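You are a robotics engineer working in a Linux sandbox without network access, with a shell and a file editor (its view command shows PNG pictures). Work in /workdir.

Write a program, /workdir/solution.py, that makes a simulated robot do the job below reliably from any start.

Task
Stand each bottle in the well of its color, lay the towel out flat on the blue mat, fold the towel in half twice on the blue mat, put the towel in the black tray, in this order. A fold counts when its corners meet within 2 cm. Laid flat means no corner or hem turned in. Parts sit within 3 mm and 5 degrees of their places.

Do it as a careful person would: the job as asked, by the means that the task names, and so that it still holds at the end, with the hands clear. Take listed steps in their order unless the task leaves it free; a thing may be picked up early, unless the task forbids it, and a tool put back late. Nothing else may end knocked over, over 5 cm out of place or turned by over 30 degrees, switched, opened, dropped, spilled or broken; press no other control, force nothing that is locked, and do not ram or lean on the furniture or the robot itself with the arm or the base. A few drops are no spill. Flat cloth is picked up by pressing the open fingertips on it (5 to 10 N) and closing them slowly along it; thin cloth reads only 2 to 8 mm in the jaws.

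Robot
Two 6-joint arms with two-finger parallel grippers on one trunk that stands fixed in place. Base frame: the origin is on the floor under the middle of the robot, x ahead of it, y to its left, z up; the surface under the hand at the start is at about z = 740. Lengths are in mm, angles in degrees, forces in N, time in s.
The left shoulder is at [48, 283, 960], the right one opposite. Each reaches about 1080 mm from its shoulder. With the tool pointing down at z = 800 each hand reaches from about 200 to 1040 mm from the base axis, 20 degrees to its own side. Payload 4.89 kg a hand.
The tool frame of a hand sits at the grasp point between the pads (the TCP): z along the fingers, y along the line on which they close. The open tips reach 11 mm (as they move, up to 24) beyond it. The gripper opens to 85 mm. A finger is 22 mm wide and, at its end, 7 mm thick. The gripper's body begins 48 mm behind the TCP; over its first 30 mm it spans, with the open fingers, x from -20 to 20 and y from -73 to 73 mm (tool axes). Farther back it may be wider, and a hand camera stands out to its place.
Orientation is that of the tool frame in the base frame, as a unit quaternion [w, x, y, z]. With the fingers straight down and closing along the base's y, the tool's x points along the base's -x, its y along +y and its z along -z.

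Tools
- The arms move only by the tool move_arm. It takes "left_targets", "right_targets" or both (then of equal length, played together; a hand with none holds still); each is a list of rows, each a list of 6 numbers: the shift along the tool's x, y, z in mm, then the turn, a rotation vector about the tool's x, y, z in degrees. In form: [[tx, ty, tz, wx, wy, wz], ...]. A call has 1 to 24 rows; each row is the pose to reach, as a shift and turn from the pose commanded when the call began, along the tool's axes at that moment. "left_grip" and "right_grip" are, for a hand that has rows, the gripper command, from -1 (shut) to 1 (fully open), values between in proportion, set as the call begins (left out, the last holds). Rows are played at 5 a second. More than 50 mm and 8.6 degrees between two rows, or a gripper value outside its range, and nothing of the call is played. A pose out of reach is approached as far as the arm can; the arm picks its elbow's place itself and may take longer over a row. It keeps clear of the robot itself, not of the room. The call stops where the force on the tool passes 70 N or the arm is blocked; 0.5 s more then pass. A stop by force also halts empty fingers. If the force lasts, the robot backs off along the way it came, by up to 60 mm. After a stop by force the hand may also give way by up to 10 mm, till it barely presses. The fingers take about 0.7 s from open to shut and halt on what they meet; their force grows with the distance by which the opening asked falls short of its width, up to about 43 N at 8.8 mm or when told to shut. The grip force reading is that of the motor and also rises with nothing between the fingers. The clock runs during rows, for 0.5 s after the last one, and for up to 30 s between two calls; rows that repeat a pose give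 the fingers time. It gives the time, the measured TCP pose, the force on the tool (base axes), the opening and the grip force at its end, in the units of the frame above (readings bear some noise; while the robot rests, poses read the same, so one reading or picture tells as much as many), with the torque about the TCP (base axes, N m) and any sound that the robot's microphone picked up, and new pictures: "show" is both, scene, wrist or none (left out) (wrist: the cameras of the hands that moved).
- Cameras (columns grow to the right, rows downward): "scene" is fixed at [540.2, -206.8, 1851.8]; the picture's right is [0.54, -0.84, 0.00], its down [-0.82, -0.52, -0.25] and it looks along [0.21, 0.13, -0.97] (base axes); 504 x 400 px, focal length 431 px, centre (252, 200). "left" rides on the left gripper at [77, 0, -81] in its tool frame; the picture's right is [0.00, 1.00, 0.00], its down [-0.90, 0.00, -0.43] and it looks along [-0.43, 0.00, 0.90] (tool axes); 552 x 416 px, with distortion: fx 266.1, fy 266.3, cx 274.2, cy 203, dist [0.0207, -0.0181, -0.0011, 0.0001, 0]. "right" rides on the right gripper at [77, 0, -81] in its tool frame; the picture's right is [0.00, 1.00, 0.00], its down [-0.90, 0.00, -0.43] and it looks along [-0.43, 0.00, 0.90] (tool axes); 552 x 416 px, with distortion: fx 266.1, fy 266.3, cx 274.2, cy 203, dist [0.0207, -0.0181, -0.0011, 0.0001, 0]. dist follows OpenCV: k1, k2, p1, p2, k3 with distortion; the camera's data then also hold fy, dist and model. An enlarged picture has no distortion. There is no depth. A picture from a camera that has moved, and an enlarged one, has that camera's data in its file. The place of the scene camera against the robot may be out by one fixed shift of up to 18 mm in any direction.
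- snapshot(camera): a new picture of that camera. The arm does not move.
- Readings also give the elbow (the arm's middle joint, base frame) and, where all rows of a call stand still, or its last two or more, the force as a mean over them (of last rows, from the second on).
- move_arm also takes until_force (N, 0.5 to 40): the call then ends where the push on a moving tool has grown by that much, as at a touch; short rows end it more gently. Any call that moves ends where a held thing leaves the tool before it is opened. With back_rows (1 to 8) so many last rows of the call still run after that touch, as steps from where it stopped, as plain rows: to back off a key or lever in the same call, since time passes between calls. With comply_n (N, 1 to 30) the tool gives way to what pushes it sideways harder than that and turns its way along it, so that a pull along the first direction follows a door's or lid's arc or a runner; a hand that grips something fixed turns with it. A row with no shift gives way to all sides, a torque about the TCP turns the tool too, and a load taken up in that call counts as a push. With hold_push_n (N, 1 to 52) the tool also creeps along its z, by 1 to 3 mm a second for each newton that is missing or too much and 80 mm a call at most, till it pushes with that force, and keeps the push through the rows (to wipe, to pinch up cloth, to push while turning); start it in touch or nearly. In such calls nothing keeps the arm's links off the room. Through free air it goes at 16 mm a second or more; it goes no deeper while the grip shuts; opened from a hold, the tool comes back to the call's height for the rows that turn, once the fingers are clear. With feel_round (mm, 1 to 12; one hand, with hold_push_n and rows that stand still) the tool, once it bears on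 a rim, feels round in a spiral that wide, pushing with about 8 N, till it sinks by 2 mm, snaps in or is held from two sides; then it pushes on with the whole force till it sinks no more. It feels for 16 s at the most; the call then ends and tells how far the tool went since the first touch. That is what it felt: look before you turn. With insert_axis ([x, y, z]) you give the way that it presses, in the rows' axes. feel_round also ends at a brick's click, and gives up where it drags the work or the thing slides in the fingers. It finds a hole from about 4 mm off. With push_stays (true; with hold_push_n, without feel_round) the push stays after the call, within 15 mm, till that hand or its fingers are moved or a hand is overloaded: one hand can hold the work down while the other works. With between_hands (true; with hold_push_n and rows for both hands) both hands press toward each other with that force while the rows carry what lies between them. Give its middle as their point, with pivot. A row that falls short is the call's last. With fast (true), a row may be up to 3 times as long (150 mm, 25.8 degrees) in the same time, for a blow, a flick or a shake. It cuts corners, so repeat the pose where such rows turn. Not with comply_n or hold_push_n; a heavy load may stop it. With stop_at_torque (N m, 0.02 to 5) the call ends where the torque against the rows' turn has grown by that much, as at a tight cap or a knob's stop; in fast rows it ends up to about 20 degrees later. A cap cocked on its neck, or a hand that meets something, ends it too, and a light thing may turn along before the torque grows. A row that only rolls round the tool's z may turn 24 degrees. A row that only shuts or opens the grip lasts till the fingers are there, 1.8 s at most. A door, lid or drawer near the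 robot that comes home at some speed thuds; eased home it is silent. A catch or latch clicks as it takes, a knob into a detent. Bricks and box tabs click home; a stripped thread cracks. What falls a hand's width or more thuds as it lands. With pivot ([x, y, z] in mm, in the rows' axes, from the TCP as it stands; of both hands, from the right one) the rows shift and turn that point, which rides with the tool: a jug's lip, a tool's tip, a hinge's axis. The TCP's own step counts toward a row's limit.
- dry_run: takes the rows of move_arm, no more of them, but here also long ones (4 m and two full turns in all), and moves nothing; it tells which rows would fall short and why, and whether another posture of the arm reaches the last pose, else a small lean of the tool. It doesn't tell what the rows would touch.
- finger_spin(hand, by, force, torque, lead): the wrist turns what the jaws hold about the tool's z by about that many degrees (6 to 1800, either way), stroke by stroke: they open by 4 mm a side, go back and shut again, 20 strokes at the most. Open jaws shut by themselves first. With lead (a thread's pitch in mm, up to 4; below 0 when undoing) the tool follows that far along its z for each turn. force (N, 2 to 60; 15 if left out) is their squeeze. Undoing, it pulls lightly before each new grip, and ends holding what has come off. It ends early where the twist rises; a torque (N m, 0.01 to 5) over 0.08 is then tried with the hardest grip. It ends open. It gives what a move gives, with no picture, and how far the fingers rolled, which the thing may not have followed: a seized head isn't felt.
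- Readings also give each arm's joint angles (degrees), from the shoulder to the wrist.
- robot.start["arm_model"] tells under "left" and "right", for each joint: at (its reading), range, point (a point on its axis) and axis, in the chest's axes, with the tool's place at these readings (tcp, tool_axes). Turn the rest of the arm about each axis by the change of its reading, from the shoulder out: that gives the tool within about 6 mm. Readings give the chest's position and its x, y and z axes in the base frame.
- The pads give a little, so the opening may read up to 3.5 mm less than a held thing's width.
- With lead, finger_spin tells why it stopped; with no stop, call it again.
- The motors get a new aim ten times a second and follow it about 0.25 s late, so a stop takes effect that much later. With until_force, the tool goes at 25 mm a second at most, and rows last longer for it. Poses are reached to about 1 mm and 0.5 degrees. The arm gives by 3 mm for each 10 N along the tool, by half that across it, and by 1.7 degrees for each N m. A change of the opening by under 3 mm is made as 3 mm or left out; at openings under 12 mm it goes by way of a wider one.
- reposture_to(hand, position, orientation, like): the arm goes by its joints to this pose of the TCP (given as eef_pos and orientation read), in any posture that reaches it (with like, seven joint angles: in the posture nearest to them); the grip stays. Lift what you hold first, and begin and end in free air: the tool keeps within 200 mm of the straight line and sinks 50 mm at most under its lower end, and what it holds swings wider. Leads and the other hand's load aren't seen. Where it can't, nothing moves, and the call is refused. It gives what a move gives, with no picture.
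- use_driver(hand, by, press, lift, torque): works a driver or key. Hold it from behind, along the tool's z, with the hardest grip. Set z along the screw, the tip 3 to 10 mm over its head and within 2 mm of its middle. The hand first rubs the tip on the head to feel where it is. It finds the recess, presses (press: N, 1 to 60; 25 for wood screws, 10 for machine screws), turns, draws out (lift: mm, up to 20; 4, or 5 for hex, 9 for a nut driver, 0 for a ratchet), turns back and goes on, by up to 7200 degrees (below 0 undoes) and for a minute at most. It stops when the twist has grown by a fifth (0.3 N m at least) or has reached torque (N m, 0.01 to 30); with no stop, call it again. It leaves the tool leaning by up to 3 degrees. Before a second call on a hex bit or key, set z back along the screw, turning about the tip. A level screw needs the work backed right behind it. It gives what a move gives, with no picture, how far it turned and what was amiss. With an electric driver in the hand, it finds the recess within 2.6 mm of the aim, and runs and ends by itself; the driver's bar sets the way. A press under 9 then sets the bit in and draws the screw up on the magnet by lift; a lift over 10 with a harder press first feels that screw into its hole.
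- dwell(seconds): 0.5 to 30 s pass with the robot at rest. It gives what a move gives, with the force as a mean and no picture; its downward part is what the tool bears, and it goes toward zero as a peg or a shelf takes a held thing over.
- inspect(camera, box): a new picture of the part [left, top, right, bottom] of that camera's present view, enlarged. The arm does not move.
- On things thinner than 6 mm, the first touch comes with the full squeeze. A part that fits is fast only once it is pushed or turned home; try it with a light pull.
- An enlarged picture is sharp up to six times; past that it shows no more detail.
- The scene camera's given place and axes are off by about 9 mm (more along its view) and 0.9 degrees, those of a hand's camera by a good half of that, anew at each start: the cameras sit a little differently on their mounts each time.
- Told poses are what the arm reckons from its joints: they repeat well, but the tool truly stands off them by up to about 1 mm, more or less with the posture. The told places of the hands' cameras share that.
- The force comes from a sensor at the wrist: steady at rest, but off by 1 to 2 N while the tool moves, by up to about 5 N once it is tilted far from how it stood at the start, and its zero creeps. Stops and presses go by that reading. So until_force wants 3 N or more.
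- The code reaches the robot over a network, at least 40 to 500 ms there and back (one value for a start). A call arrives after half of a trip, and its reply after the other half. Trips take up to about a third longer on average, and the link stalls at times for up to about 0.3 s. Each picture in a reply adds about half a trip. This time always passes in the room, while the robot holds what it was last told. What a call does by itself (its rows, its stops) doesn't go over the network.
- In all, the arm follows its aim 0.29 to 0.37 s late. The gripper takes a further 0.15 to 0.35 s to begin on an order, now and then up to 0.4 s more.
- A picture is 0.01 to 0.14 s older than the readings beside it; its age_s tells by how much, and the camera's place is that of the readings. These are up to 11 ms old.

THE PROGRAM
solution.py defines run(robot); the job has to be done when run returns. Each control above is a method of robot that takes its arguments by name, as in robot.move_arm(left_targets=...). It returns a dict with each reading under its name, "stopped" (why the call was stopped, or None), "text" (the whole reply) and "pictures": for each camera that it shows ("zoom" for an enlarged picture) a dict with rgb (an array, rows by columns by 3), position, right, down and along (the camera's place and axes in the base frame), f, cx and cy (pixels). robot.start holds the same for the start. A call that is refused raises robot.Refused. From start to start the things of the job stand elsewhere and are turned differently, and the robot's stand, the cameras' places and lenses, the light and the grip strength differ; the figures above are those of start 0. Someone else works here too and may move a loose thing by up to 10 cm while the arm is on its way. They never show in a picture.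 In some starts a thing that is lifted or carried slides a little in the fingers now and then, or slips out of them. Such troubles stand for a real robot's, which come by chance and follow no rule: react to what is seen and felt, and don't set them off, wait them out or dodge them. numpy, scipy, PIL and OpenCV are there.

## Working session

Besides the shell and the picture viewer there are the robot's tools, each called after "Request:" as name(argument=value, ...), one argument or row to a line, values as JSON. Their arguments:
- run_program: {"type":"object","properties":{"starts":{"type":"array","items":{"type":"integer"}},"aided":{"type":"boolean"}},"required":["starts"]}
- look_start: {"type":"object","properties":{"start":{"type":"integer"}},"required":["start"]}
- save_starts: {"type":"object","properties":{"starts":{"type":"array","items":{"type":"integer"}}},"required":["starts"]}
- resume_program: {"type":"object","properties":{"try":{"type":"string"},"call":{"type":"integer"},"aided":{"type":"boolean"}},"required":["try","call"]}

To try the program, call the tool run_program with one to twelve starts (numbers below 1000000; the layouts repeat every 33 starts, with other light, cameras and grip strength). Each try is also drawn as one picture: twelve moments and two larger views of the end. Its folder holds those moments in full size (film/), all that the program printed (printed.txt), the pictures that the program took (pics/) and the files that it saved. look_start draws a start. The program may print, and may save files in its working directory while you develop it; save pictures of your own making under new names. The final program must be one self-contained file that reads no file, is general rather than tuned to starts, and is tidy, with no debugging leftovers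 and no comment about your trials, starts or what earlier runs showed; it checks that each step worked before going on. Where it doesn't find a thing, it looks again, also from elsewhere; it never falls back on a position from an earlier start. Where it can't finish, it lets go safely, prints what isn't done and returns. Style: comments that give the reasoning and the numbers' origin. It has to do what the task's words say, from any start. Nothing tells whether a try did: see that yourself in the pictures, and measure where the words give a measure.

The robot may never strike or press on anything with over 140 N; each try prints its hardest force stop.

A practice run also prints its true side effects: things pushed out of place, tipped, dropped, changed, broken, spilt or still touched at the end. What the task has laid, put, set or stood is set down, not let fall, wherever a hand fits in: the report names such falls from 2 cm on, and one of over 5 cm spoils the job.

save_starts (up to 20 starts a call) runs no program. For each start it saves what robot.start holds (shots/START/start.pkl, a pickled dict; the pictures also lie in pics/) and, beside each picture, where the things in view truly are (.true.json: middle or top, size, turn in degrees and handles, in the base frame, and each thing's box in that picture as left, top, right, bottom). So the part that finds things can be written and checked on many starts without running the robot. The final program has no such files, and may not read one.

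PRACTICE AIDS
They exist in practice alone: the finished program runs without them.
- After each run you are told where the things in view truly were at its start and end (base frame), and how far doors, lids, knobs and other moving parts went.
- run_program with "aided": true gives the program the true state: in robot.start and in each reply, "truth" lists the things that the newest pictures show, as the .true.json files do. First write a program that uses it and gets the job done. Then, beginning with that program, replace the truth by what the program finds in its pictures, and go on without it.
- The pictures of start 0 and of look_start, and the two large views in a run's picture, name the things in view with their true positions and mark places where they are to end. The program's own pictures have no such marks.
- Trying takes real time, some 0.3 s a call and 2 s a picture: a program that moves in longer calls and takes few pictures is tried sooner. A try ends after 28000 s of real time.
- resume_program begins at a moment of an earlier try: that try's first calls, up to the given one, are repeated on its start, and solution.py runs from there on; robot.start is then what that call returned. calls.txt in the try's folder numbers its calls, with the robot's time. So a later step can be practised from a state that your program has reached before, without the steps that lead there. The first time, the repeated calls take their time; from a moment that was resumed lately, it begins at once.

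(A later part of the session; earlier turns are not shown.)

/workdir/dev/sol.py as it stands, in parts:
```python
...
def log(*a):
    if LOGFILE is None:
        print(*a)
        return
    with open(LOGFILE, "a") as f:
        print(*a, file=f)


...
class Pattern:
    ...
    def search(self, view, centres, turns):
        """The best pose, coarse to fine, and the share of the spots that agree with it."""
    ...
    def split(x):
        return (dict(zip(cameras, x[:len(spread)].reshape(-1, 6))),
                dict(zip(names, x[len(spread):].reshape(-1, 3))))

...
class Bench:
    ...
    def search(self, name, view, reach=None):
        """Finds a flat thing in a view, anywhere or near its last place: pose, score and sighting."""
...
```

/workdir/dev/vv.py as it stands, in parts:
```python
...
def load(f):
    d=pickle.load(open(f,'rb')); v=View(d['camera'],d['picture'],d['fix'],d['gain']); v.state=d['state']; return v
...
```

```bash
cd /workdir/dev; cat ss.py tl.sh xp.py mk.sh r_all.py ed.py; ls; python3 ss.py 082 2 13 11 7 8 16 | cut -c1-210
```

```text
# ss.py RUN [starts]: one line a step
import sys,re,glob,json
run=sys.argv[1]; S=sys.argv[2:]
for d in sorted(glob.glob(f'../runs/{run}_start*'),key=lambda d:int(d.split('start')[1])):
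    s=d.split('start')[1]
    if S and s not in S: continue
    out=[]
    for l in open(d+'/log.txt'):
        if l.startswith('== step'): out.append('\n  '+l[8:].strip().replace('fold the towel in half','F1').replace('fold it a second time','F2').replace('put it in the tray','TRAY')+':')
        elif l.startswith('SPOILED'): out.append('!'+l[8:60].strip()+'!')
        elif l.startswith('T #') and ' look ' in l:
            m=re.search(r'(\[\[.*?\]\]) ([\d.]+) ([\d.]+) d01 (\d+) d23 (\d+) d03 (\d+) d12 (\d+) max (\d+) (v\d+) area ([\d.]+)',l)
            if m:
                c=json.loads(m[1]); g=m.groups()
                out.append(f'({g[8]} o{g[1]} a{g[9][:4]} zc{max(p[2] for p in c)-742}'+(f' d{g[5]}/{g[6]} m{g[7]}' if int(g[7])<330 else '')+')')
            else: out.append('('+' '.join(re.search(r'(v\d+) area ([\d.]+)',l).groups())+')')
    print('s'+s,' '.join(out)[:2600])
#!/bin/bash
# short log of a run (default: the last)
cd /workdir/runs; r=${1:-$(ls -d [0-9]*_start* | tail -1)}
grep -vE '^  (\[#|view)' $r/log.txt | sed -e 's/np.float64//g; s/array//g; s/, /,/g' | cut -c1-${2:-260}
# helpers for experiments (appended after the dev build)
def resume(robot, folder, calls=0):
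    robot = Spy(robot); _CALLS[0] = calls
    d = _pickle.load(open(f"/workdir/runs/{folder}/bench.pkl", "rb"))
    robot.start.setdefault("arm_model", d["arm_model"])
    body = Body(robot); bench = Bench(body)
    body.fixes = d["fixes"]; bench.poses = d["poses"]; bench.bottles = {c: Bottle(*b) for c, b in d["bottles"].items()}
    bench.near_edge = d.get("near_edge", bench.poses["mat"][0] - 208)
    dump_bench(bench)
    return body, bench

P = lambda *p: np.array(p, float)
import os
def claim(n):
    for k in range(n):
        try:
            os.close(os.open(f"/workdir/dev/claims/{k}", os.O_CREAT | os.O_EXCL)); return k
        except FileExistsError: pass
    return 0

def true_corners():
    return np.array([t for t in _TRUTH[0] if t["name"] == "towel"][0]["own_corners"], float)

def snap(body, hand, note=""):
    v = body._view(hand, body.robot.snapshot(camera=hand)["pictures"][hand]); tlog(note, f"v{v.number}"); return v
#!/bin/bash
cd /workdir/dev; cat xp.py $1 > /tmp/runner.py; python3 build.py dev /tmp/runner.py
_run = run
def run(robot):
    MAX_STEPS[0] = 12
    LIMIT[0] = 3600
    try: _run(robot)
    except DevStop: print("dev stop")
    except GiveUp as e: print("gave up", e)
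def sub(f,a,b,n=1):
    f='/workdir/dev/parts/'+f if '/' not in f else f
    s=open(f).read(); assert s.count(a)==n,(f,a,s.count(a)); open(f,'w').write(s.replace(a,b))
def between(f,a,b,new):
    f='/workdir/dev/parts/'+f if '/' not in f else f
    s=open(f).read(); assert s.count(a)==1,(f,a,s.count(a)); i=s.index(a); j=s.index(b,i) if b else len(s)
    open(f,'w').write(s[:i]+new+s[j:])
__pycache__
bseq.py
build.py
cal.pkl
claims
col.py
col2.py
crop.py
dbg.py
dr.py
ed.py
f1.py
f2.py
fake.py
gather.py
land_stats.py
last.sh
lg.sh
lgc.py
lib0.py
log.txt
mk.sh
mont.py
old
parts
pinches.py
r1.py
r2.py
r3.py
r4.py
r5.py
r_all.py
r_bottles.py
r_fold2.py
r_land.py
r_tray_cross.py
raw.py
rect.py
seq.py
show.sh
sol.py
ss.py
st.py
t2.py
t3.py
t4.py
t_cal.py
t_col.py
t_corn.py
t_fake.py
t_out.py
tl.sh
top.py
tw.py
tw2.py
tw3.py
tw4.py
views.py
vv.py
xp.py
s2 (v38 o0.27 a0.26 zc16 d148/101 m280) 
  open #80: (v41 o0.4 a0.37 zc31) (v44 o0.42 a0.41 zc22) (v47 o0.46 a0.42 zc14) (v50 o0.75 a0.66 zc2) 
  draw #138: (v54 o1.0 a1.00 zc6) 
  F1 #147: (v58 o0.51 a0.47 zc10 d2/24 m293) 
  F2 #166: (v62 o0.27 a0.24 zc18 d1/26 m33) 
  TRAY #180: (v67 o0.26 a0.26 zc19 d3/27 m31)
s7 (v40 o0.27 a0.27 zc13 d146/115 m264) 
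  open #94: (v43 o0.41 a0.42 zc44) (v46 o0.44 a0.45 zc6) (v49 o0.5 a0.47 zc1) (v52 o0.79 a0.70 zc1) 
  draw #153: (v56 o0.99 a0.99 zc2) 
  F1 #161: (v60 o0.52 a0.47 zc2 d37/16 m312) 
  open #180: (v63 o0.33 a0.34 zc27 d162/37 m162) (v66 o0.43 a0.47 zc47) (v69 o0.46 a0.43 zc41) (v72 o0.77 a0.67 zc1) 
  draw #238: (v76 o0.98 a0.97 zc12) 
  lay #247: (v80 o0.81 a0.72 zc1) 
  draw #263: (v84 o0.99 a0.99 zc12) 
  F1 #271: (v88 o0.52 a0.47 zc15 d40/17 m311) 
  open #290: (v91 o0.33 a0.34 zc31 d117/53 m185) (v94 o0.49 a0.55 zc4) !the towel slipped from the fingers! (v97 o0.3 a0.28 zc3) 
  open #334: !stopped in row 20 (left hand): the held thing left t! (v100 o0.16 a0.15 zc20 d134/48 m166) 
  open #350: (v103 o0.17 a0.18 zc31 d133/69 m147) (v106 o0.48 a0.49 zc20) !stopped in row 3 (right hand): the held thing left t! (v109 o0.48 a0.48 zc17) 
  open #392: (v112 o0.27 a0.29 zc11 d177/109 m283) (v115 o0.44 a0.48 zc8) (v118 o0.44 a0.41 zc30) (v121 o0.7 a0.62 zc29) 
  draw #452:
s8 (v94 o0.27 a0.27 zc19 d138/172 m246) 
  open #152: (v97 o0.38 a0.36 zc7) !the fingers closed on nothing! (v100 o0.39 a0.36 zc5) 
  open #177: (v103 o0.51 a0.50 zc11) (v106 o0.51 a0.52 zc9) (v109 o0.77 a0.70 zc2) 
  draw #220: (v113 o1.0 a0.99 zc8) 
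  F1 #228: (v117 o0.53 a0.48 zc6 d40/20 m314) 
  open #247: (v120 o0.33 a0.31 zc52 d172/71 m211) (v123 o0.29 a0.27 zc43) (v126 o0.45 a0.44 zc11) (v129 o0.45 a0.47 zc12) (v132 o0.3 a0.18 zc4) 
  open #320: (v135 o0.34 a0.31 zc14) (v138 o0.49 a0.51 zc14) (v141 o0.66 a0.57 zc14) 
  draw #363: (v145 o0.77 a0.68 zc14) 
  draw #372: (v149 o0.97 a0.95 zc13) 
  lay #381: (v153 o0.8 a0.72 zc14) 
  draw #397: (v157 o1.0 a1.00 zc14) 
  F1 #405: (v161 o0.53 a0.49 zc18 d34/40 m320) 
  open #424: (v164 o0.33 a0.32 zc32 d56/117 m235) (v167 o0.49 a0.49 zc2) (v170 o0.5 a0.53 zc7) (v173 o0.81 a0.72 zc10) 
  draw #482:
s11 (v38 o0.25 a0.24 zc18 d135/88 m261) 
  open #78: (v41 o0.4 a0.48 zc5) (v44 o0.43 a0.50 zc31) (v47 o0.49 a0.48 zc26) (v50 o0.76 a0.67 zc2) 
  draw #136: (v54 o1.0 a1.00 zc8) 
  lay #145: (v58 o0.79 a0.71 zc1) 
  draw #161: (v62 o1.0 a1.01 zc1) 
  F1 #169: (v66 o0.54 a0.49 zc2 d33/47 m326) 
  open #188: (v69 o0.42 a0.48 zc35) (v72 o0.52 a0.49 zc32) (v75 o0.78 a0.70 zc3) 
  draw #231: (v79 o1.0 a1.00 zc2) 
  F1 #239: (v83 o0.5 a0.46 zc4 d4/9 m300) 
  F2 #258: (v87 o0.26 a0.24 zc6 d3/7 m13) 
  TRAY #272: (v92 o0.26 a0.26 zc8 d2/5 m10)
s13 (v36 o0.29 a0.29 zc19 d146/109 m282) 
  open #69: (v39 o0.38 a0.47 zc38) (v42 o0.43 a0.42 zc33) (v45 o0.72 a0.72 zc34) !no free corner shows! (v47 o0.74 a0.73 zc23) 
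  lay #113: (v51 o0.77 a0.70 zc10) 
  draw #129: (v55 o1.0 a1.00 zc7) 
  F1 #137: (v59 o0.51 a0.46 zc4 d28/4 m297) 
  F2 #156: (v63 o0.26 a0.25 zc18 d31/2 m33) 
  TRAY #170: (v68 o0.25 a0.26 zc20 d28/3 m28)
s16 (v40 o0.28 a0.28 zc14 d139/88 m257) 
  open #86: (v43 o0.28 a0.29 zc29 d168/161 m260) (v46 o0.38 a0.37 zc1) (v49 o0.41 a0.39 zc13) (v52 o0.48 a0.57 zc8) (v55 o0.79 a0.71 zc1) 
  draw #160: (v59 o0.98 a0.98 zc1) 
  lay #168: (v63 o0.74 a0.64 zc4) 
  draw #184: (v67 o1.0 a1.00 zc3) 
  F1 #193: !stopped in row 4 (left hand): the held thing left th! (v71 o0.9 a1.10 zc3) 
  draw #216: !the hand did not get to the towel! (v77 o0.9 a0.88 zc3) 
  lay #220: (v81 o0.8 a0.72 zc4) 
  draw #236: (v85 o1.0 a1.00 zc3) 
  F1 #244: (v89 o0.54 a0.48 zc2 d28/43 m322) 
  open #263: (v92 o0.47 a0.46 zc17) (v96 o0.51 a0.59 zc14) (v99 o0.63 a0.54 zc15) 
  draw #306: (v103 o0.66 a0.57 zc15) 
  draw #314: (v107 o0.71 a0.62 zc16) 
  lay #323:
```

```bash
cd /workdir/dev; for s in 11 7 8 16 2 13 1 4 6 15; do echo "=== s$s"; python3 - <<E
import pickle,re
d=pickle.load(open('../runs/082_start$s/bench.pkl','rb')); print('mat',d['poses']['mat'].round(),'edge',round(d['near_edge']))
on=False
for l in open('../runs/082_start$s/log.txt'):
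    if l.startswith('== step'):
        on='in half' in l
        if on: print(' prev',prev[:140].replace(', ',','))
        continue
    if l.startswith('T #') and ' look ' in l: prev=l
    if on and (l.startswith(('T #','swing','SPOIL')) or l.startswith('tilt')):
        print('  ',l.strip().replace(', ',',')[:135])
E
done
```

```text
=== s11
mat [815. -16.  -0.] edge 583
 prev T #169 look [[933,193,743],[636,192,743],[640,-200,743],[933,-201,743]] 1.0 750.0 d01 297 d23 293 d03 394 d12 392 max 493 v62 are
   tilt 12
   tilt 12
   T #177 pinched [[937,170,743],[639,177,743],[633,-173,743],[929,-187,743]] 0.92 759.0 d01 298 d23 296 d03 357 d12 350 max 465
   swing {'left': [0,0,0,-12,-12,-12],'right': [0,0,0,-11,-11,-6]}
   T #179 hanging [[888,-142,775],[596,-134,742],[569,-144,779],[861,-138,770]] 0.1 965.0 d01 294 d23 292 d03 28 d12 47 max 319
   T #181 down [[891,-88,743],[596,-121,742],[565,-85,735],[860,-99,744]] 0.53 767.0 d01 297 d23 295 d03 33 d12 48 max 326
   T #183 opened [[891,-88,743],[596,-120,742],[565,-85,735],[860,-99,744]] 0.54 759.0 d01 297 d23 295 d03 33 d12 47 max 326
   T #188 look [[891,-88,743],[596,-120,742],[565,-85,735],[860,-99,744]] 0.54 759.0 d01 297 d23 295 d03 33 d12 47 max 326 v66 area 0.492 
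 prev T #239 look [[935,-201,743],[639,-201,744],[638,190,743],[935,195,744]] 1.0 747.0 d01 296 d23 297 d03 396 d12 391 max 494 v79 are
   tilt 12
   tilt 12
   T #247 pinched [[937,-182,743],[639,-185,744],[636,170,743],[933,176,745]] 0.93 759.0 d01 298 d23 297 d03 358 d12 355 max 466
   swing {'left': [0,0,0,-12,-12,-12],'right': [0,0,0,-12,-12,-8]}
   T #249 hanging [[865,-170,771],[572,-176,772],[569,-150,771],[861,-161,768]] 0.07 966.0 d01 293 d23 292 d03 10 d12 26 max 297
   T #251 down [[867,-98,745],[570,-97,745],[567,-90,744],[864,-97,744]] 0.49 770.0 d01 297 d23 297 d03 3 d12 8 max 300
   T #253 opened [[867,-98,746],[570,-97,745],[567,-89,744],[864,-97,744]] 0.5 758.0 d01 297 d23 297 d03 4 d12 9 max 300
   T #258 look [[867,-98,746],[570,-97,745],[567,-89,744],[864,-97,744]] 0.5 758.0 d01 297 d23 297 d03 4 d12 9 max 300 v83 area 0.467 open
=== s7
mat [814.  35.  -0.] edge 582
 prev T #161 look [[638,237,743],[933,244,743],[939,-148,743],[643,-153,744]] 0.99 748.0 d01 295 d23 296 d03 390 d12 392 max 492 v56 ar
   tilt 18
   tilt 18
   T #169 pinched [[637,220,743],[933,226,743],[939,-134,743],[642,-137,744]] 0.93 761.0 d01 296 d23 297 d03 357 d12 360 max 465
   swing {'left': [0,0,0,-12,-12,-12],'right': [0,0,0,-11,-11,-4]}
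   T #171 hanging [[587,-107,747],[880,-96,770],[864,-100,773],[570,-112,778]] 0.07 967.0 d01 294 d23 294 d03 36 d12 17 max 311
   T #173 down [[585,-70,741],[878,-46,743],[862,-51,744],[565,-40,742]] 0.51 772.0 d01 294 d23 297 d03 36 d12 17 max 313
   T #175 opened [[586,-70,741],[878,-43,743],[863,-48,744],[566,-39,742]] 0.52 758.0 d01 293 d23 297 d03 37 d12 16 max 312
   T #180 look [[586,-70,741],[878,-43,743],[863,-48,744],[566,-39,742]] 0.52 758.0 d01 293 d23 297 d03 37 d12 16 max 312 v60 area 0.475 o
 prev T #271 look [[642,241,743],[935,244,743],[939,-150,743],[647,-147,754]] 0.99 754.0 d01 293 d23 292 d03 388 d12 394 max 491 v84 ar
   tilt 18
   tilt 18
   T #279 pinched [[641,223,743],[933,222,743],[938,-134,743],[645,-131,755]] 0.92 761.0 d01 292 d23 293 d03 354 d12 356 max 464
   swing {'left': [0,0,0,-12,-12,-12],'right': [0,0,0,-11,-11,-4]}
   T #281 hanging [[588,-113,746],[873,-108,771],[862,-102,771],[571,-114,779]] 0.07 968.0 d01 286 d23 291 d03 37 d12 13 max 302
   T #283 down [[582,-71,744],[874,-50,747],[860,-54,744],[566,-35,757]] 0.51 770.0 d01 293 d23 295 d03 41 d12 15 max 309
   T #285 opened [[580,-65,745],[874,-48,748],[858,-52,744],[564,-30,757]] 0.52 758.0 d01 295 d23 295 d03 40 d12 17 max 311
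   T #290 look [[580,-65,745],[874,-48,748],[858,-52,744],[564,-30,757]] 0.52 758.0 d01 295 d23 295 d03 40 d12 17 max 311 v88 area 0.471 o
=== s8
mat [815.  36.  -0.] edge 583
 prev T #228 look [[639,240,743],[933,245,743],[939,-149,750],[643,-152,743]] 1.0 750.0 d01 294 d23 296 d03 392 d12 394 max 492 v113 ar
   tilt 18
   tilt 18
   T #236 pinched [[636,221,743],[931,225,743],[939,-135,743],[642,-134,743]] 0.92 759.0 d01 295 d23 297 d03 355 d12 360 max 467
   swing {'left': [-1,-1,-1,-12,-12,-12],'right': [0,0,0,-11,-11,-11]}
   T #238 hanging [[586,-155,746],[876,-129,769],[859,-158,768],[565,-156,781]] 0.07 966.0 d01 292 d23 294 d03 41 d12 34 max 312
   T #240 down [[585,-111,745],[878,-87,743],[860,-92,749],[565,-77,735]] 0.51 768.0 d01 294 d23 296 d03 41 d12 20 max 313
   T #242 opened [[585,-110,745],[879,-85,743],[861,-91,748],[565,-77,735]] 0.53 758.0 d01 295 d23 297 d03 40 d12 20 max 314
   T #247 look [[585,-110,745],[879,-85,743],[861,-91,748],[565,-77,735]] 0.53 758.0 d01 295 d23 297 d03 40 d12 20 max 314 v117 area 0.483
 prev T #405 look [[931,245,746],[635,237,746],[643,-155,743],[936,-148,756]] 1.0 756.0 d01 296 d23 293 d03 393 d12 392 max 493 v157 ar
   tilt 18
   tilt 18
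   T #413 pinched [[933,223,748],[637,219,746],[637,-130,743],[931,-132,756]] 0.92 759.0 d01 296 d23 294 d03 355 d12 349 max 461
   swing {'left': [0,0,0,-12,-12,-12],'right': [0,0,0,-11,-11,-11]}
   T #415 hanging [[881,-146,773],[592,-145,744],[567,-148,774],[858,-162,769]] 0.08 965.0 d01 290 d23 291 d03 28 d12 39 max 314
   T #417 down [[885,-86,743],[589,-113,741],[565,-82,732],[855,-90,760]] 0.53 768.0 d01 297 d23 291 d03 35 d12 40 max 320
   T #419 opened [[885,-84,743],[589,-112,741],[565,-81,732],[856,-89,760]] 0.53 760.0 d01 297 d23 292 d03 34 d12 40 max 320
   T #424 look [[885,-84,743],[589,-112,741],[565,-81,732],[856,-89,760]] 0.53 760.0 d01 297 d23 292 d03 34 d12 40 max 320 v161 area 0.492
=== s16
mat [ 865. -116.    0.] edge 633
 prev T #193 look [[992,91,743],[695,98,743],[691,-295,744],[988,-300,745]] 1.0 747.0 d01 297 d23 297 d03 391 d12 393 max 494 v67 area 
   tilt 14
   tilt 14
   T #201 pinched [[993,69,745],[697,79,743],[686,-273,745],[983,-286,745]] 0.92 758.0 d01 296 d23 297 d03 355 d12 352 max 464
   swing {'left': [0,0,0,-12,-12,-12],'right': [0,0,0,-12,-4,6]}
   SPOILED stopped in row 4 (left hand): the held thing left the tool; the commanded pose is now the measured one
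   T #216 look [[993,61,745],[697,80,743],[686,-273,745],[983,-279,745]] 0.9 775.0 d01 297 d23 297 d03 340 d12 353 max 459 v71 area 1.101 
 prev T #244 look [[987,92,743],[691,91,743],[694,-300,745],[991,-301,743]] 1.0 747.0 d01 296 d23 297 d03 393 d12 391 max 494 v85 area 
   tilt 14
   tilt 14
   T #252 pinched [[989,71,745],[693,75,743],[688,-272,745],[985,-284,743]] 0.92 758.0 d01 296 d23 297 d03 355 d12 347 max 463
   swing {'left': [0,0,0,-12,-12,-12],'right': [0,0,0,-12,-4,6]}
   T #254 hanging [[929,-146,771],[636,-149,746],[611,-154,782],[904,-152,768]] 0.08 965.0 d01 294 d23 293 d03 26 d12 44 max 318
   T #256 down [[933,-93,743],[637,-121,742],[611,-87,735],[906,-104,744]] 0.52 768.0 d01 297 d23 296 d03 29 d12 43 max 322
   T #258 opened [[933,-91,743],[637,-120,742],[611,-87,734],[907,-102,744]] 0.54 759.0 d01 297 d23 297 d03 28 d12 43 max 322
   T #263 look [[933,-91,743],[637,-120,742],[611,-87,734],[907,-102,744]] 0.54 759.0 d01 297 d23 297 d03 28 d12 43 max 322 v89 area 0.487
=== s2
mat [815. -16.  -0.] edge 583
 prev T #147 look [[934,196,744],[637,192,748],[639,-199,747],[934,-201,743]] 1.0 749.0 d01 297 d23 295 d03 397 d12 391 max 493 v54 are
   tilt 12
   tilt 12
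   T #155 pinched [[933,178,743],[635,174,747],[636,-181,747],[930,-186,743]] 0.93 759.0 d01 298 d23 294 d03 364 d12 355 max 466
   swing {'left': [1,1,1,-11,-11,-11],'right': [0,0,0,-11,-11,-7]}
   T #157 hanging [[863,-133,768],[569,-135,772],[569,-160,774],[862,-149,768]] 0.06 967.0 d01 294 d23 293 d03 16 d12 25 max 295
   T #159 down [[865,-98,743],[583,-77,741],[572,-95,752],[864,-99,744]] 0.49 769.0 d01 283 d23 292 d03 2 d12 24 max 293
   T #161 opened [[865,-96,743],[583,-76,741],[572,-94,752],[864,-97,744]] 0.51 752.0 d01 283 d23 292 d03 2 d12 24 max 293
   T #166 look [[865,-96,743],[583,-76,741],[572,-94,752],[864,-97,744]] 0.51 752.0 d01 283 d23 292 d03 2 d12 24 max 293 v58 area 0.472 op
=== s13
mat [815. -14.   0.] edge 583
 prev T #137 look [[643,-206,743],[938,-200,743],[932,190,749],[637,186,745]] 1.0 751.0 d01 295 d23 295 d03 392 d12 390 max 490 v55 are
   tilt 12
   tilt 12
   T #145 pinched [[641,-190,743],[936,-184,743],[933,171,748],[636,167,745]] 0.91 759.0 d01 295 d23 297 d03 357 d12 355 max 464
   swing {'left': [0,0,0,-12,-12,-12],'right': [0,0,0,-12,-12,-8]}
   T #147 hanging [[569,-163,770],[857,-151,768],[865,-141,771],[571,-145,772]] 0.07 967.0 d01 288 d23 294 d03 18 d12 13 max 297
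   T #149 down [[567,-95,746],[861,-100,744],[863,-98,743],[584,-74,741]] 0.48 768.0 d01 294 d23 280 d03 27 d12 3 max 296
   T #151 opened [[566,-91,746],[860,-100,744],[863,-98,743],[584,-70,741]] 0.51 753.0 d01 294 d23 280 d03 28 d12 4 max 297
   T #156 look [[566,-91,746],[860,-100,744],[863,-98,743],[584,-70,741]] 0.51 753.0 d01 294 d23 280 d03 28 d12 4 max 297 v59 area 0.466 o
=== s1
mat [814. -15.  -0.] edge 582
 prev T #244 look [[643,195,743],[934,191,754],[935,-195,748],[641,-193,752]] 1.0 754.0 d01 291 d23 294 d03 388 d12 386 max 487 v73 are
   tilt 12
   tilt 12
   T #252 pinched [[640,176,743],[931,171,754],[935,-182,747],[639,-178,752]] 0.93 759.0 d01 291 d23 296 d03 354 d12 353 max 464
   swing {'left': [0,0,0,-12,-12,-12],'right': [0,0,0,-12,-12,-8]}
   T #254 hanging [[568,-147,773],[858,-138,775],[864,-165,769],[573,-170,776]] 0.06 967.0 d01 290 d23 291 d03 24 d12 28 max 297
   T #256 down [[565,-87,738],[860,-97,743],[864,-100,748],[567,-94,749]] 0.49 770.0 d01 295 d23 297 d03 13 d12 7 max 299
   T #258 opened [[565,-86,738],[860,-96,743],[864,-100,748],[567,-94,749]] 0.5 758.0 d01 295 d23 297 d03 14 d12 8 max 299
   T #263 look [[565,-86,738],[860,-96,743],[864,-100,748],[567,-94,749]] 0.5 758.0 d01 295 d23 297 d03 14 d12 8 max 299 v77 area 0.459 op
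=== s4
mat [815. -16.   0.] edge 583
 prev T #165 look [[935,-202,743],[636,-198,743],[638,192,743],[935,196,746]] 1.0 751.0 d01 299 d23 297 d03 398 d12 390 max 495 v58 are
   tilt 12
   tilt 12
   T #173 pinched [[937,-185,743],[639,-184,743],[637,171,743],[934,176,746]] 0.93 759.0 d01 298 d23 297 d03 361 d12 355 max 466
   swing {'left': [0,0,0,-12,-12,-12],'right': [0,0,0,-12,-12,-8]}
   T #175 hanging [[865,-165,768],[571,-156,771],[567,-154,770],[860,-143,768]] 0.07 966.0 d01 294 d23 293 d03 23 d12 5 max 298
   T #177 down [[864,-98,744],[568,-93,740],[565,-89,738],[860,-94,743]] 0.49 771.0 d01 296 d23 295 d03 6 d12 5 max 299
   T #179 opened [[864,-97,744],[568,-90,740],[565,-87,738],[861,-93,743]] 0.51 755.0 d01 296 d23 296 d03 5 d12 5 max 299
   T #184 look [[864,-97,744],[568,-90,740],[565,-87,738],[861,-93,743]] 0.51 755.0 d01 296 d23 296 d03 5 d12 5 max 299 v62 area 0.466 ope
=== s6
mat [815. -16.   0.] edge 583
 prev T #170 look [[641,193,743],[934,194,743],[937,-200,743],[639,-197,743]] 1.0 748.0 d01 293 d23 298 d03 390 d12 394 max 492 v59 are
   tilt 12
   tilt 12
   T #178 pinched [[640,171,743],[934,174,743],[937,-187,743],[639,-185,743]] 0.92 759.0 d01 294 d23 298 d03 356 d12 361 max 465
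   swing {'left': [0,0,0,-12,-12,-12],'right': [0,0,0,-11,-11,-7]}
   T #180 hanging [[570,-148,773],[855,-160,777],[866,-166,769],[573,-150,772]] 0.07 967.0 d01 285 d23 293 d03 4 d12 15 max 297
   T #182 down [[568,-92,739],[859,-95,746],[867,-100,750],[570,-99,740]] 0.49 770.0 d01 291 d23 297 d03 7 d12 10 max 299
   T #184 opened [[568,-90,739],[859,-94,747],[867,-99,751],[570,-97,740]] 0.52 756.0 d01 291 d23 297 d03 7 d12 10 max 299
   T #189 look [[568,-90,739],[859,-94,747],[867,-99,751],[570,-97,740]] 0.52 756.0 d01 291 d23 297 d03 7 d12 10 max 299 v63 area 0.459 op
 prev T #270 look [[639,194,748],[933,193,743],[936,-200,743],[640,-193,743]] 0.99 750.0 d01 294 d23 296 d03 387 d12 393 max 493 v91 ar
   tilt 12
   tilt 12
   T #278 pinched [[637,174,747],[931,176,743],[936,-186,743],[638,-182,743]] 0.93 759.0 d01 294 d23 298 d03 356 d12 362 max 468
   swing {'left': [-1,-1,-1,-12,-12,-12],'right': [0,0,0,-11,-11,-7]}
   T #280 hanging [[569,-143,770],[849,-156,782],[869,-158,769],[576,-149,770]] 0.07 966.0 d01 281 d23 293 d03 9 d12 24 max 300
   T #282 down [[565,-93,738],[858,-97,746],[870,-99,749],[572,-99,742]] 0.49 768.0 d01 293 d23 298 d03 10 d12 13 max 305
   T #284 opened [[566,-93,739],[859,-95,746],[870,-97,750],[573,-98,742]] 0.51 756.0 d01 293 d23 297 d03 9 d12 12 max 304
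   T #289 look [[566,-93,739],[859,-95,746],[870,-97,750],[573,-98,742]] 0.51 756.0 d01 293 d23 297 d03 9 d12 12 max 304 v95 area 0.457 op
=== s15
mat [ 816. -115.    0.] edge 584
 prev T #171 look [[935,-301,743],[638,-295,743],[643,97,746],[940,95,743]] 1.0 747.0 d01 297 d23 297 d03 396 d12 392 max 494 v70 area 
   tilt 12
   tilt 12
   T #179 pinched [[938,-284,743],[640,-281,743],[642,76,745],[939,76,743]] 0.94 759.0 d01 298 d23 297 d03 360 d12 357 max 466
   swing {'left': [0,0,0,-12,-12,-12],'right': [0,0,0,-12,-12,-8]}
   T #181 hanging [[863,-168,766],[568,-156,771],[566,-152,771],[861,-145,768]] 0.07 965.0 d01 295 d23 295 d03 23 d12 4 max 297
   T #183 down [[863,-105,744],[566,-97,740],[564,-92,736],[860,-102,743]] 0.48 767.0 d01 297 d23 296 d03 4 d12 7 max 299
   T #185 opened [[866,-99,744],[570,-97,741],[567,-92,739],[864,-95,743]] 0.52 757.0 d01 296 d23 297 d03 5 d12 6 max 299
   T #190 look [[866,-99,744],[570,-97,741],[567,-92,739],[864,-95,743]] 0.52 757.0 d01 296 d23 297 d03 5 d12 6 max 299 v74 area 0.478 ope
```

```bash
cd /workdir/dev; for s in 11 7 8 16 2 13 1 4 6 15; do echo "=== s$s"; python3 - <<E
import pickle,re
on=False; last=''; hm=[]
for l in open('../runs/082_start$s/log.txt'):
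    if l.startswith('== step'):
        on='in half' in l; hm=[]
        continue
    if l.startswith('  [#'): last=l
    if on and l.startswith('T #') and any(k in l for k in ('pinched','hanging')):
        m=re.findall(r'([LR])\[(.*?)\] e\[.*?\] F\[(.*?)\] w([\d.]+)',last)
        print('  ',l.split()[2],[(a,' '.join(b.split()),' '.join(f.split()),w) for a,b,f,w in m], re.search(r'd03 \d+ d12 \d+',l)[0] if 'hang' in l else '', 'zmin '+str(min(eval(re.search(r'\[\[.*?\]\]',l)[0]),key=lambda p:p[2])) if 'hang' in l else '')
E
done
```

```text
=== s11
   pinched [('L', '649. -11.9 769.3', '1.3 -3.2 8.3', '4.4'), ('R', '918.7 -11.6 768.7', '-1.7 -0.8 7.6', '3.3')]  
   hanging [('L', '579.5 -152.8 975.8', '-0.4 0. -1.', '1.5'), ('R', '849.3 -151.8 977.2', '-0.2 -0.3 0.5', '2.4')] d03 28 d12 47 zmin [596, -134, 742]
   pinched [('L', '648.8 -11.4 768.9', '-2.5 -2.1 9.1', '2.4'), ('R', '917.5 -8.4 768.8', '0. 2.2 7.2', '2.4')]  
   hanging [('L', '578.3 -153.6 975.8', '-1. 0.1 -0.9', '2.4'), ('R', '848.4 -153. 976.3', '-0.4 0. 0.3', '2.4')] d03 10 d12 26 zmin [861, -161, 768]
=== s7
   pinched [('L', '646.9 35. 770.6', '1.5 -4. 9.4', '7.3'), ('R', '917.1 40.9 769.5', '-0.8 0.6 7.3', '4.3')]  
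   hanging [('L', '577.2 -107.4 975.7', '0.3 -0.3 0.6', '2.3'), ('R', '847.7 -106.1 975.2', '-1.3 -1.3 0.2', '2.3')] d03 36 d12 17 zmin [587, -107, 747]
   pinched [('L', '647.9 38. 769.9', '0.8 -2.4 9.8', '6.9'), ('R', '917. 41.4 769.3', '-1.6 0.1 8.3', '3.6')]  
   hanging [('L', '577.1 -106.7 976.5', '0.7 -0.7 0.1', '2.3'), ('R', '845. -106.8 976.3', '-0.7 -1.3 0.1', '3.3')] d03 37 d12 13 zmin [588, -113, 746]
=== s8
   pinched [('L', '647.3 36.6 770.1', '1.3 -4.1 7.6', '7.7'), ('R', '916.9 40.9 770.2', '-1.2 1.1 8.1', '3.3')]  
   hanging [('L', '576.4 -147. 973.6', '0.5 0.3 -1.1', '2.4'), ('R', '846.3 -143.8 975.7', '-0.1 -0.1 0.', '2.9')] d03 41 d12 34 zmin [586, -155, 746]
   pinched [('L', '648.7 35.7 770.2', '0.9 1.3 8.3', '7.3'), ('R', '918. 40.2 769.5', '-2.7 -4.2 9.3', '3.5')]  
   hanging [('L', '577.6 -147.2 976.2', '0.4 0.4 -1.', '2.4'), ('R', '846.4 -146.8 975.2', '0.4 -0.2 -0.3', '2.4')] d03 28 d12 39 zmin [592, -145, 744]
=== s16
   pinched [('L', '705.4 -107.7 770.1', '2.6 -2.4 9.3', '1.1'), ('R', '971.2 -110.8 768.7', '-0.5 -1.9 7.8', '3.2')]  
   pinched [('L', '704.9 -112.4 769.', '1.5 -2.8 9.2', '2.4'), ('R', '971.5 -109.8 769.', '-1. -1.7 7.', '2.7')]  
   hanging [('L', '629.4 -159. 974.8', '0.9 1.1 -0.3', '1.9'), ('R', '895.9 -156.9 975.6', '-0.6 0.6 -0.7', '2.7')] d03 26 d12 44 zmin [636, -149, 746]
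=== s2
   pinched [('L', '648.6 -7.8 768.8', '-0.1 2.5 7.2', '2.9'), ('R', '916.7 -7.7 769.8', '-1.1 2.5 8.9', '3.6')]  
   hanging [('L', '578.9 -153.2 977.7', '-0.1 -0.7 -1.4', '2.9'), ('R', '847.5 -152.5 976.9', '-0.2 0.3 -0.4', '2.9')] d03 16 d12 25 zmin [863, -133, 768]
=== s13
   pinched [('L', '649. -13.9 769.', '-0.1 2.1 9.5', '5.5'), ('R', '918.8 -10.6 769.5', '0.3 2. 8.1', '3.1')]  
   hanging [('L', '581.7 -154.5 977.6', '0. 0.3 0.1', '2.4'), ('R', '851.1 -154.7 976.4', '-0.3 0.5 0.7', '2.9')] d03 18 d12 13 zmin [857, -151, 768]
=== s1
   pinched [('L', '647.7 -6.1 768.4', '-1.5 -2.3 8.', '5.1'), ('R', '917.7 -6.6 769.1', '1.9 0.8 7.6', '4.8')]  
   hanging [('L', '577.5 -153.6 977.1', '-0.6 0.6 -1.1', '2.4'), ('R', '848.1 -153.1 975.3', '0.8 0.5 -1.5', '2.4')] d03 24 d12 28 zmin [864, -165, 769]
=== s4
   pinched [('L', '651. -11.6 769.8', '-0.1 -0.9 10.', '5.6'), ('R', '919.1 -8.3 768.9', '-0.1 2.1 8.', '4.9')]  
   hanging [('L', '579.5 -153.8 976.2', '0.5 1.2 -0.2', '2.3'), ('R', '848.2 -152.7 976.5', '-0.2 -0.2 0.3', '2.3')] d03 23 d12 5 zmin [865, -165, 768]
=== s6
   pinched [('L', '650.9 -9.2 769.1', '-1.1 0.9 8.2', '2.9'), ('R', '919.5 -7.5 769.1', '1.1 -0.3 7.6', '2.4')]  
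   hanging [('L', '580.1 -153.7 976.9', '0.4 0.7 -0.1', '2.4'), ('R', '850. -152.4 976.9', '-0.4 -0.9 0.', '2.4')] d03 4 d12 15 zmin [866, -166, 769]
   pinched [('L', '648.4 -6.9 768.9', '0.3 -1.2 7.7', '2.9'), ('R', '917.7 -6.9 768.9', '-0.4 1.3 9.', '2.9')]  
   hanging [('L', '579.8 -155.3 976.', '0.6 0.9 -0.5', '2.9'), ('R', '849.8 -151.5 977.8', '-0.9 -0.7 -0.2', '2.9')] d03 9 d12 24 zmin [869, -158, 769]
=== s15
   pinched [('L', '653.4 -105.1 769.', '0.9 2.1 9.', '2.4'), ('R', '921.9 -105.7 770.4', '-2.2 2.2 7.', '4.0')]  
   hanging [('L', '580.4 -156.3 976.9', '0.6 0.1 -0.1', '2.4'), ('R', '847.9 -155.9 975.8', '0.8 0. -0.9', '2.9')] d03 23 d12 4 zmin [863, -168, 766]
```

```bash
cd /workdir/dev; grep -n "BIAS\b" old/parts045/80_fold.py old/parts072/80_fold.py | head; cat r_fold2.py | head -40; sed -n 1,400p ../runs/082_start7/calls.txt | sed -n '158,176p' | cut -c1-150; nproc
```

```text
def run(robot):
    body, bench = resume(robot, 0)
    k = claim(4); log("variant", k)
    tilt, aim, want, W = [(32, 1.0, 9.0, 60.0), (32, 1.0, 9.0, 60.0)][k]
    c, mid = scene(body, "begin")
    hem = c[:, :2].mean(0); Y = P(0, 1); X = P(1, 0)
    crease = hem + Y * 198
    bench.travel({"right": edge_pose(hem, Y, tilt, W, MAT_Z + 25), "left": edge_pose(crease, -Y, 25, W, MAT_Z + 30)}, height=830.0, widths=dict.fromkeys(HANDS, W), rest=2, show="wrist")
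    o = hem_offset(body.view("left"), crease, Y, 20, z=MAT_Z + 4); log("crease", o); crease = crease + Y * o
    for _ in range(4):
        vr = body.view("right")
        o = hem_offset(vr, hem, -Y, 35); log("hem", o); hem = hem - Y * o
        s = [ledge(vr, hem + X * d, -Y, 7) for d in (-W / 2, W / 2)]; log("strip", s)
        if min(s) > want - 1.5: break
        p = edge_pose(hem + Y * (max(s) + 5), Y, tilt, W, MAT_Z + 2.4)
        body.move({"right": p.shifted(-p.axes[:, 2] * 2)}, step=15)
        press(body, ["right"], 5.0)
        body.move({"right": body.pose("right").shifted(at_height(Y * (want - min(s) + 3), 0.0))}, step=3, rest=2, hold_push_n=5.0)
        body.move({"right": [body.pose("right").shifted(UP * 12), edge_pose(hem, Y, tilt, W, MAT_Z + 25)]}, step=15, rest=2, show="wrist")
    scene(body, "slid")
    down = {"right": edge_pose(hem + Y * aim, Y, tilt, W, MAT_Z + 0.6), "left": edge_pose(crease - Y * 7, -Y, 25, W, MAT_Z + 1.2)}
    body.move({h: p.shifted(-p.axes[:, 2] * 2) for h, p in down.items()}, step=10, rest=1)
    press(body, HANDS, 8.0, show="wrist")
    for h in HANDS: body.view(h); log(h, body.pose(h).point - down[h].point)
    for w in np.linspace(W, 0, 6)[1:]:
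        body.stay(HANDS, rows=1, hold_push_n=8.0, widths=dict.fromkeys(HANDS, w), show="wrist" if w == 0 else None)
    scene(body, "pinched")
    p = {h: body.pose(h) for h in HANDS}
    body.move({h: p[h].shifted(UP * 165) for h in HANDS}, step=20, rest=2)
    scene(body, "lifted", (620, 1000, -150, 200))
    body.move({h: [p[h].shifted(P(-150, 0, 165))] for h in HANDS}, step=25, rest=3)
    if k == 0:
        body.move({h: [p[h].shifted(P(-150, 0, 135)), p[h].shifted(P(-70, 0, 70)), p[h].shifted(P(10, 0, 15)), p[h].shifted(P(70, 0, 6))] for h in HANDS}, step=15, rest=1)
    else:
        body.move({h: [hinged(p[h], P(-150, 0, 135), 15, 180), hinged(p[h], P(-70, 0, 70), 30, 180), hinged(p[h], P(10, 0, 20), 40, 180), hinged(p[h], P(70, 0, 12), 40, 180)] for h in HANDS}, step=15, rest=1)
    scene(body, "down")
    body.stay(HANDS, rows=2, widths=dict.fromkeys(HANDS, 25))
    body.move({h: [body.pose(h).shifted(-body.pose(h).axes[:, 2] * 40), body.pose(h).shifted(-body.pose(h).axes[:, 2] * 100)] for h in HANDS}, step=20)
    bench.park(["left"])
    bench.look_from({"right": (770, 40, 900, 0)})
158 412.4 s move_arm
159 417.5 s move_arm
160 417.6 s snapshot
161 418.0 s inspect
162 423.5 s move_arm
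163 426.6 s move_arm
164 428.1 s move_arm
165 430.4 s move_arm
166 432.6 s move_arm
167 434.7 s move_arm
168 440.4 s move_arm
169 440.5 s snapshot
170 445.3 s move_arm
171 445.4 s snapshot
172 450.9 s move_arm
173 451.0 s snapshot
174 452.6 s move_arm
175 452.6 s snapshot
176 455.0 s move_arm
2
```

```bash
cd /workdir/dev; cat raw.py top.py | head -70; grep -n "confirm" ../runs/082_start6/log.txt ../runs/082_start15/log.txt ../runs/082_start4/log.txt ../runs/082_start1/log.txt ../runs/082_start11/log.txt| cut -c1-100
```

```text
# raw.py run cols scale n n n ... [box=l,t,r,b]: the program's own pictures
import sys,pickle,numpy as np,cv2
a=[x for x in sys.argv[4:] if '=' not in x]; box=[x for x in sys.argv[4:] if '=' in x]
ims=[]
for n in a:
    run,n=n.split(':') if ':' in n else (sys.argv[1],n)
    run=run if 'start' in run else '%s_start%s'%tuple(run.split('s'))
    im=pickle.load(open(f'../runs/{run}/v{int(n):03d}.pkl','rb'))['picture']['rgb'][...,:3]
    if box: l,t,r,b=map(int,box[0][4:].split(',')); im=im[t:b,l:r]
    s=float(sys.argv[3]); im=cv2.resize(np.ascontiguousarray(im),None,fx=s,fy=s,interpolation=cv2.INTER_CUBIC)
    if ims: im=cv2.resize(im,ims[0].shape[1::-1])
    cv2.putText(im,f'{run[:3]}s{run[9:]}:{n}',(3,12),0,0.42,(255,255,0),1); ims.append(im)
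c=int(sys.argv[2])
while len(ims)%c: ims.append(np.zeros_like(ims[0]))
cv2.imwrite('../pics/m.png',np.vstack([np.hstack(ims[i:i+c]) for i in range(0,len(ims),c)])[...,::-1])
# top.py run:view ... : the tray from above
import sys
from vv import *
ims=[]
for it in sys.argv[1:]:
    run,n=it.split(':'); run='%s_start%s'%tuple(run.split('s'))
    f=sorted(glob.glob(f'../runs/{run}/v*.pkl'))[-1] if n=='' else f'../runs/{run}/v{int(n):03d}.pkl'
    v=load(f); t=pickle.load(open(f'../runs/{run}/bench.pkl','rb'))['poses']['tray']
    im=np.clip(ortho(v,t[0]-140,t[0]+140,t[1]-160,t[1]+160,0.85,750.),0,255).astype(np.uint8).copy()
    cv2.putText(im,it,(3,12),0,0.42,(255,255,255),1); ims.append(cv2.resize(im,(376,329)))
c=min(4,len(ims))
while len(ims)%c: ims.append(np.zeros_like(ims[0]))
cv2.imwrite('../pics/m.png',np.vstack([np.hstack(ims[i:i+c]) for i in range(0,len(ims),c)])[...,::-1])
../runs/082_start6/log.txt:336:confirm [0.3 4.8]
../runs/082_start6/log.txt:338:confirm [inf inf]
../runs/082_start6/log.txt:350:confirm [0.3 4.8]
../runs/082_start6/log.txt:352:confirm [inf inf]
../runs/082_start6/log.txt:363:confirm [0.3 5. ]
../runs/082_start6/log.txt:365:confirm [147.4   2. ]
../runs/082_start6/log.txt:498:confirm [7.3 5.4]
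../runs/082_start6/log.txt:500:confirm [inf inf]
../runs/082_start6/log.txt:512:confirm [7.4 5. ]
../runs/082_start6/log.txt:514:confirm [inf inf]
../runs/082_start6/log.txt:526:confirm [6.6 5. ]
../runs/082_start6/log.txt:528:confirm [inf inf]
../runs/082_start15/log.txt:371:confirm [1.5 9.1]
../runs/082_start15/log.txt:373:confirm [inf inf]
../runs/082_start15/log.txt:385:confirm [5.6 9.3]
../runs/082_start15/log.txt:387:confirm [180.4   2.4]
../runs/082_start15/log.txt:398:confirm [23.6  9.7]
../runs/082_start4/log.txt:335:confirm [7.2 6. ]
../runs/082_start4/log.txt:337:confirm [5.2 1.2]
../runs/082_start4/log.txt:358:confirm [0.7 4.5]
../runs/082_start1/log.txt:432:confirm [3.8 4.2]
../runs/082_start1/log.txt:434:confirm [0.6 1. ]
../runs/082_start1/log.txt:455:confirm [0.7 3.1]
../runs/082_start11/log.txt:447:confirm [0.1 4.2]
../runs/082_start11/log.txt:449:confirm [8.  1.4]
../runs/082_start11/log.txt:470:confirm [0.1 2. ]
```

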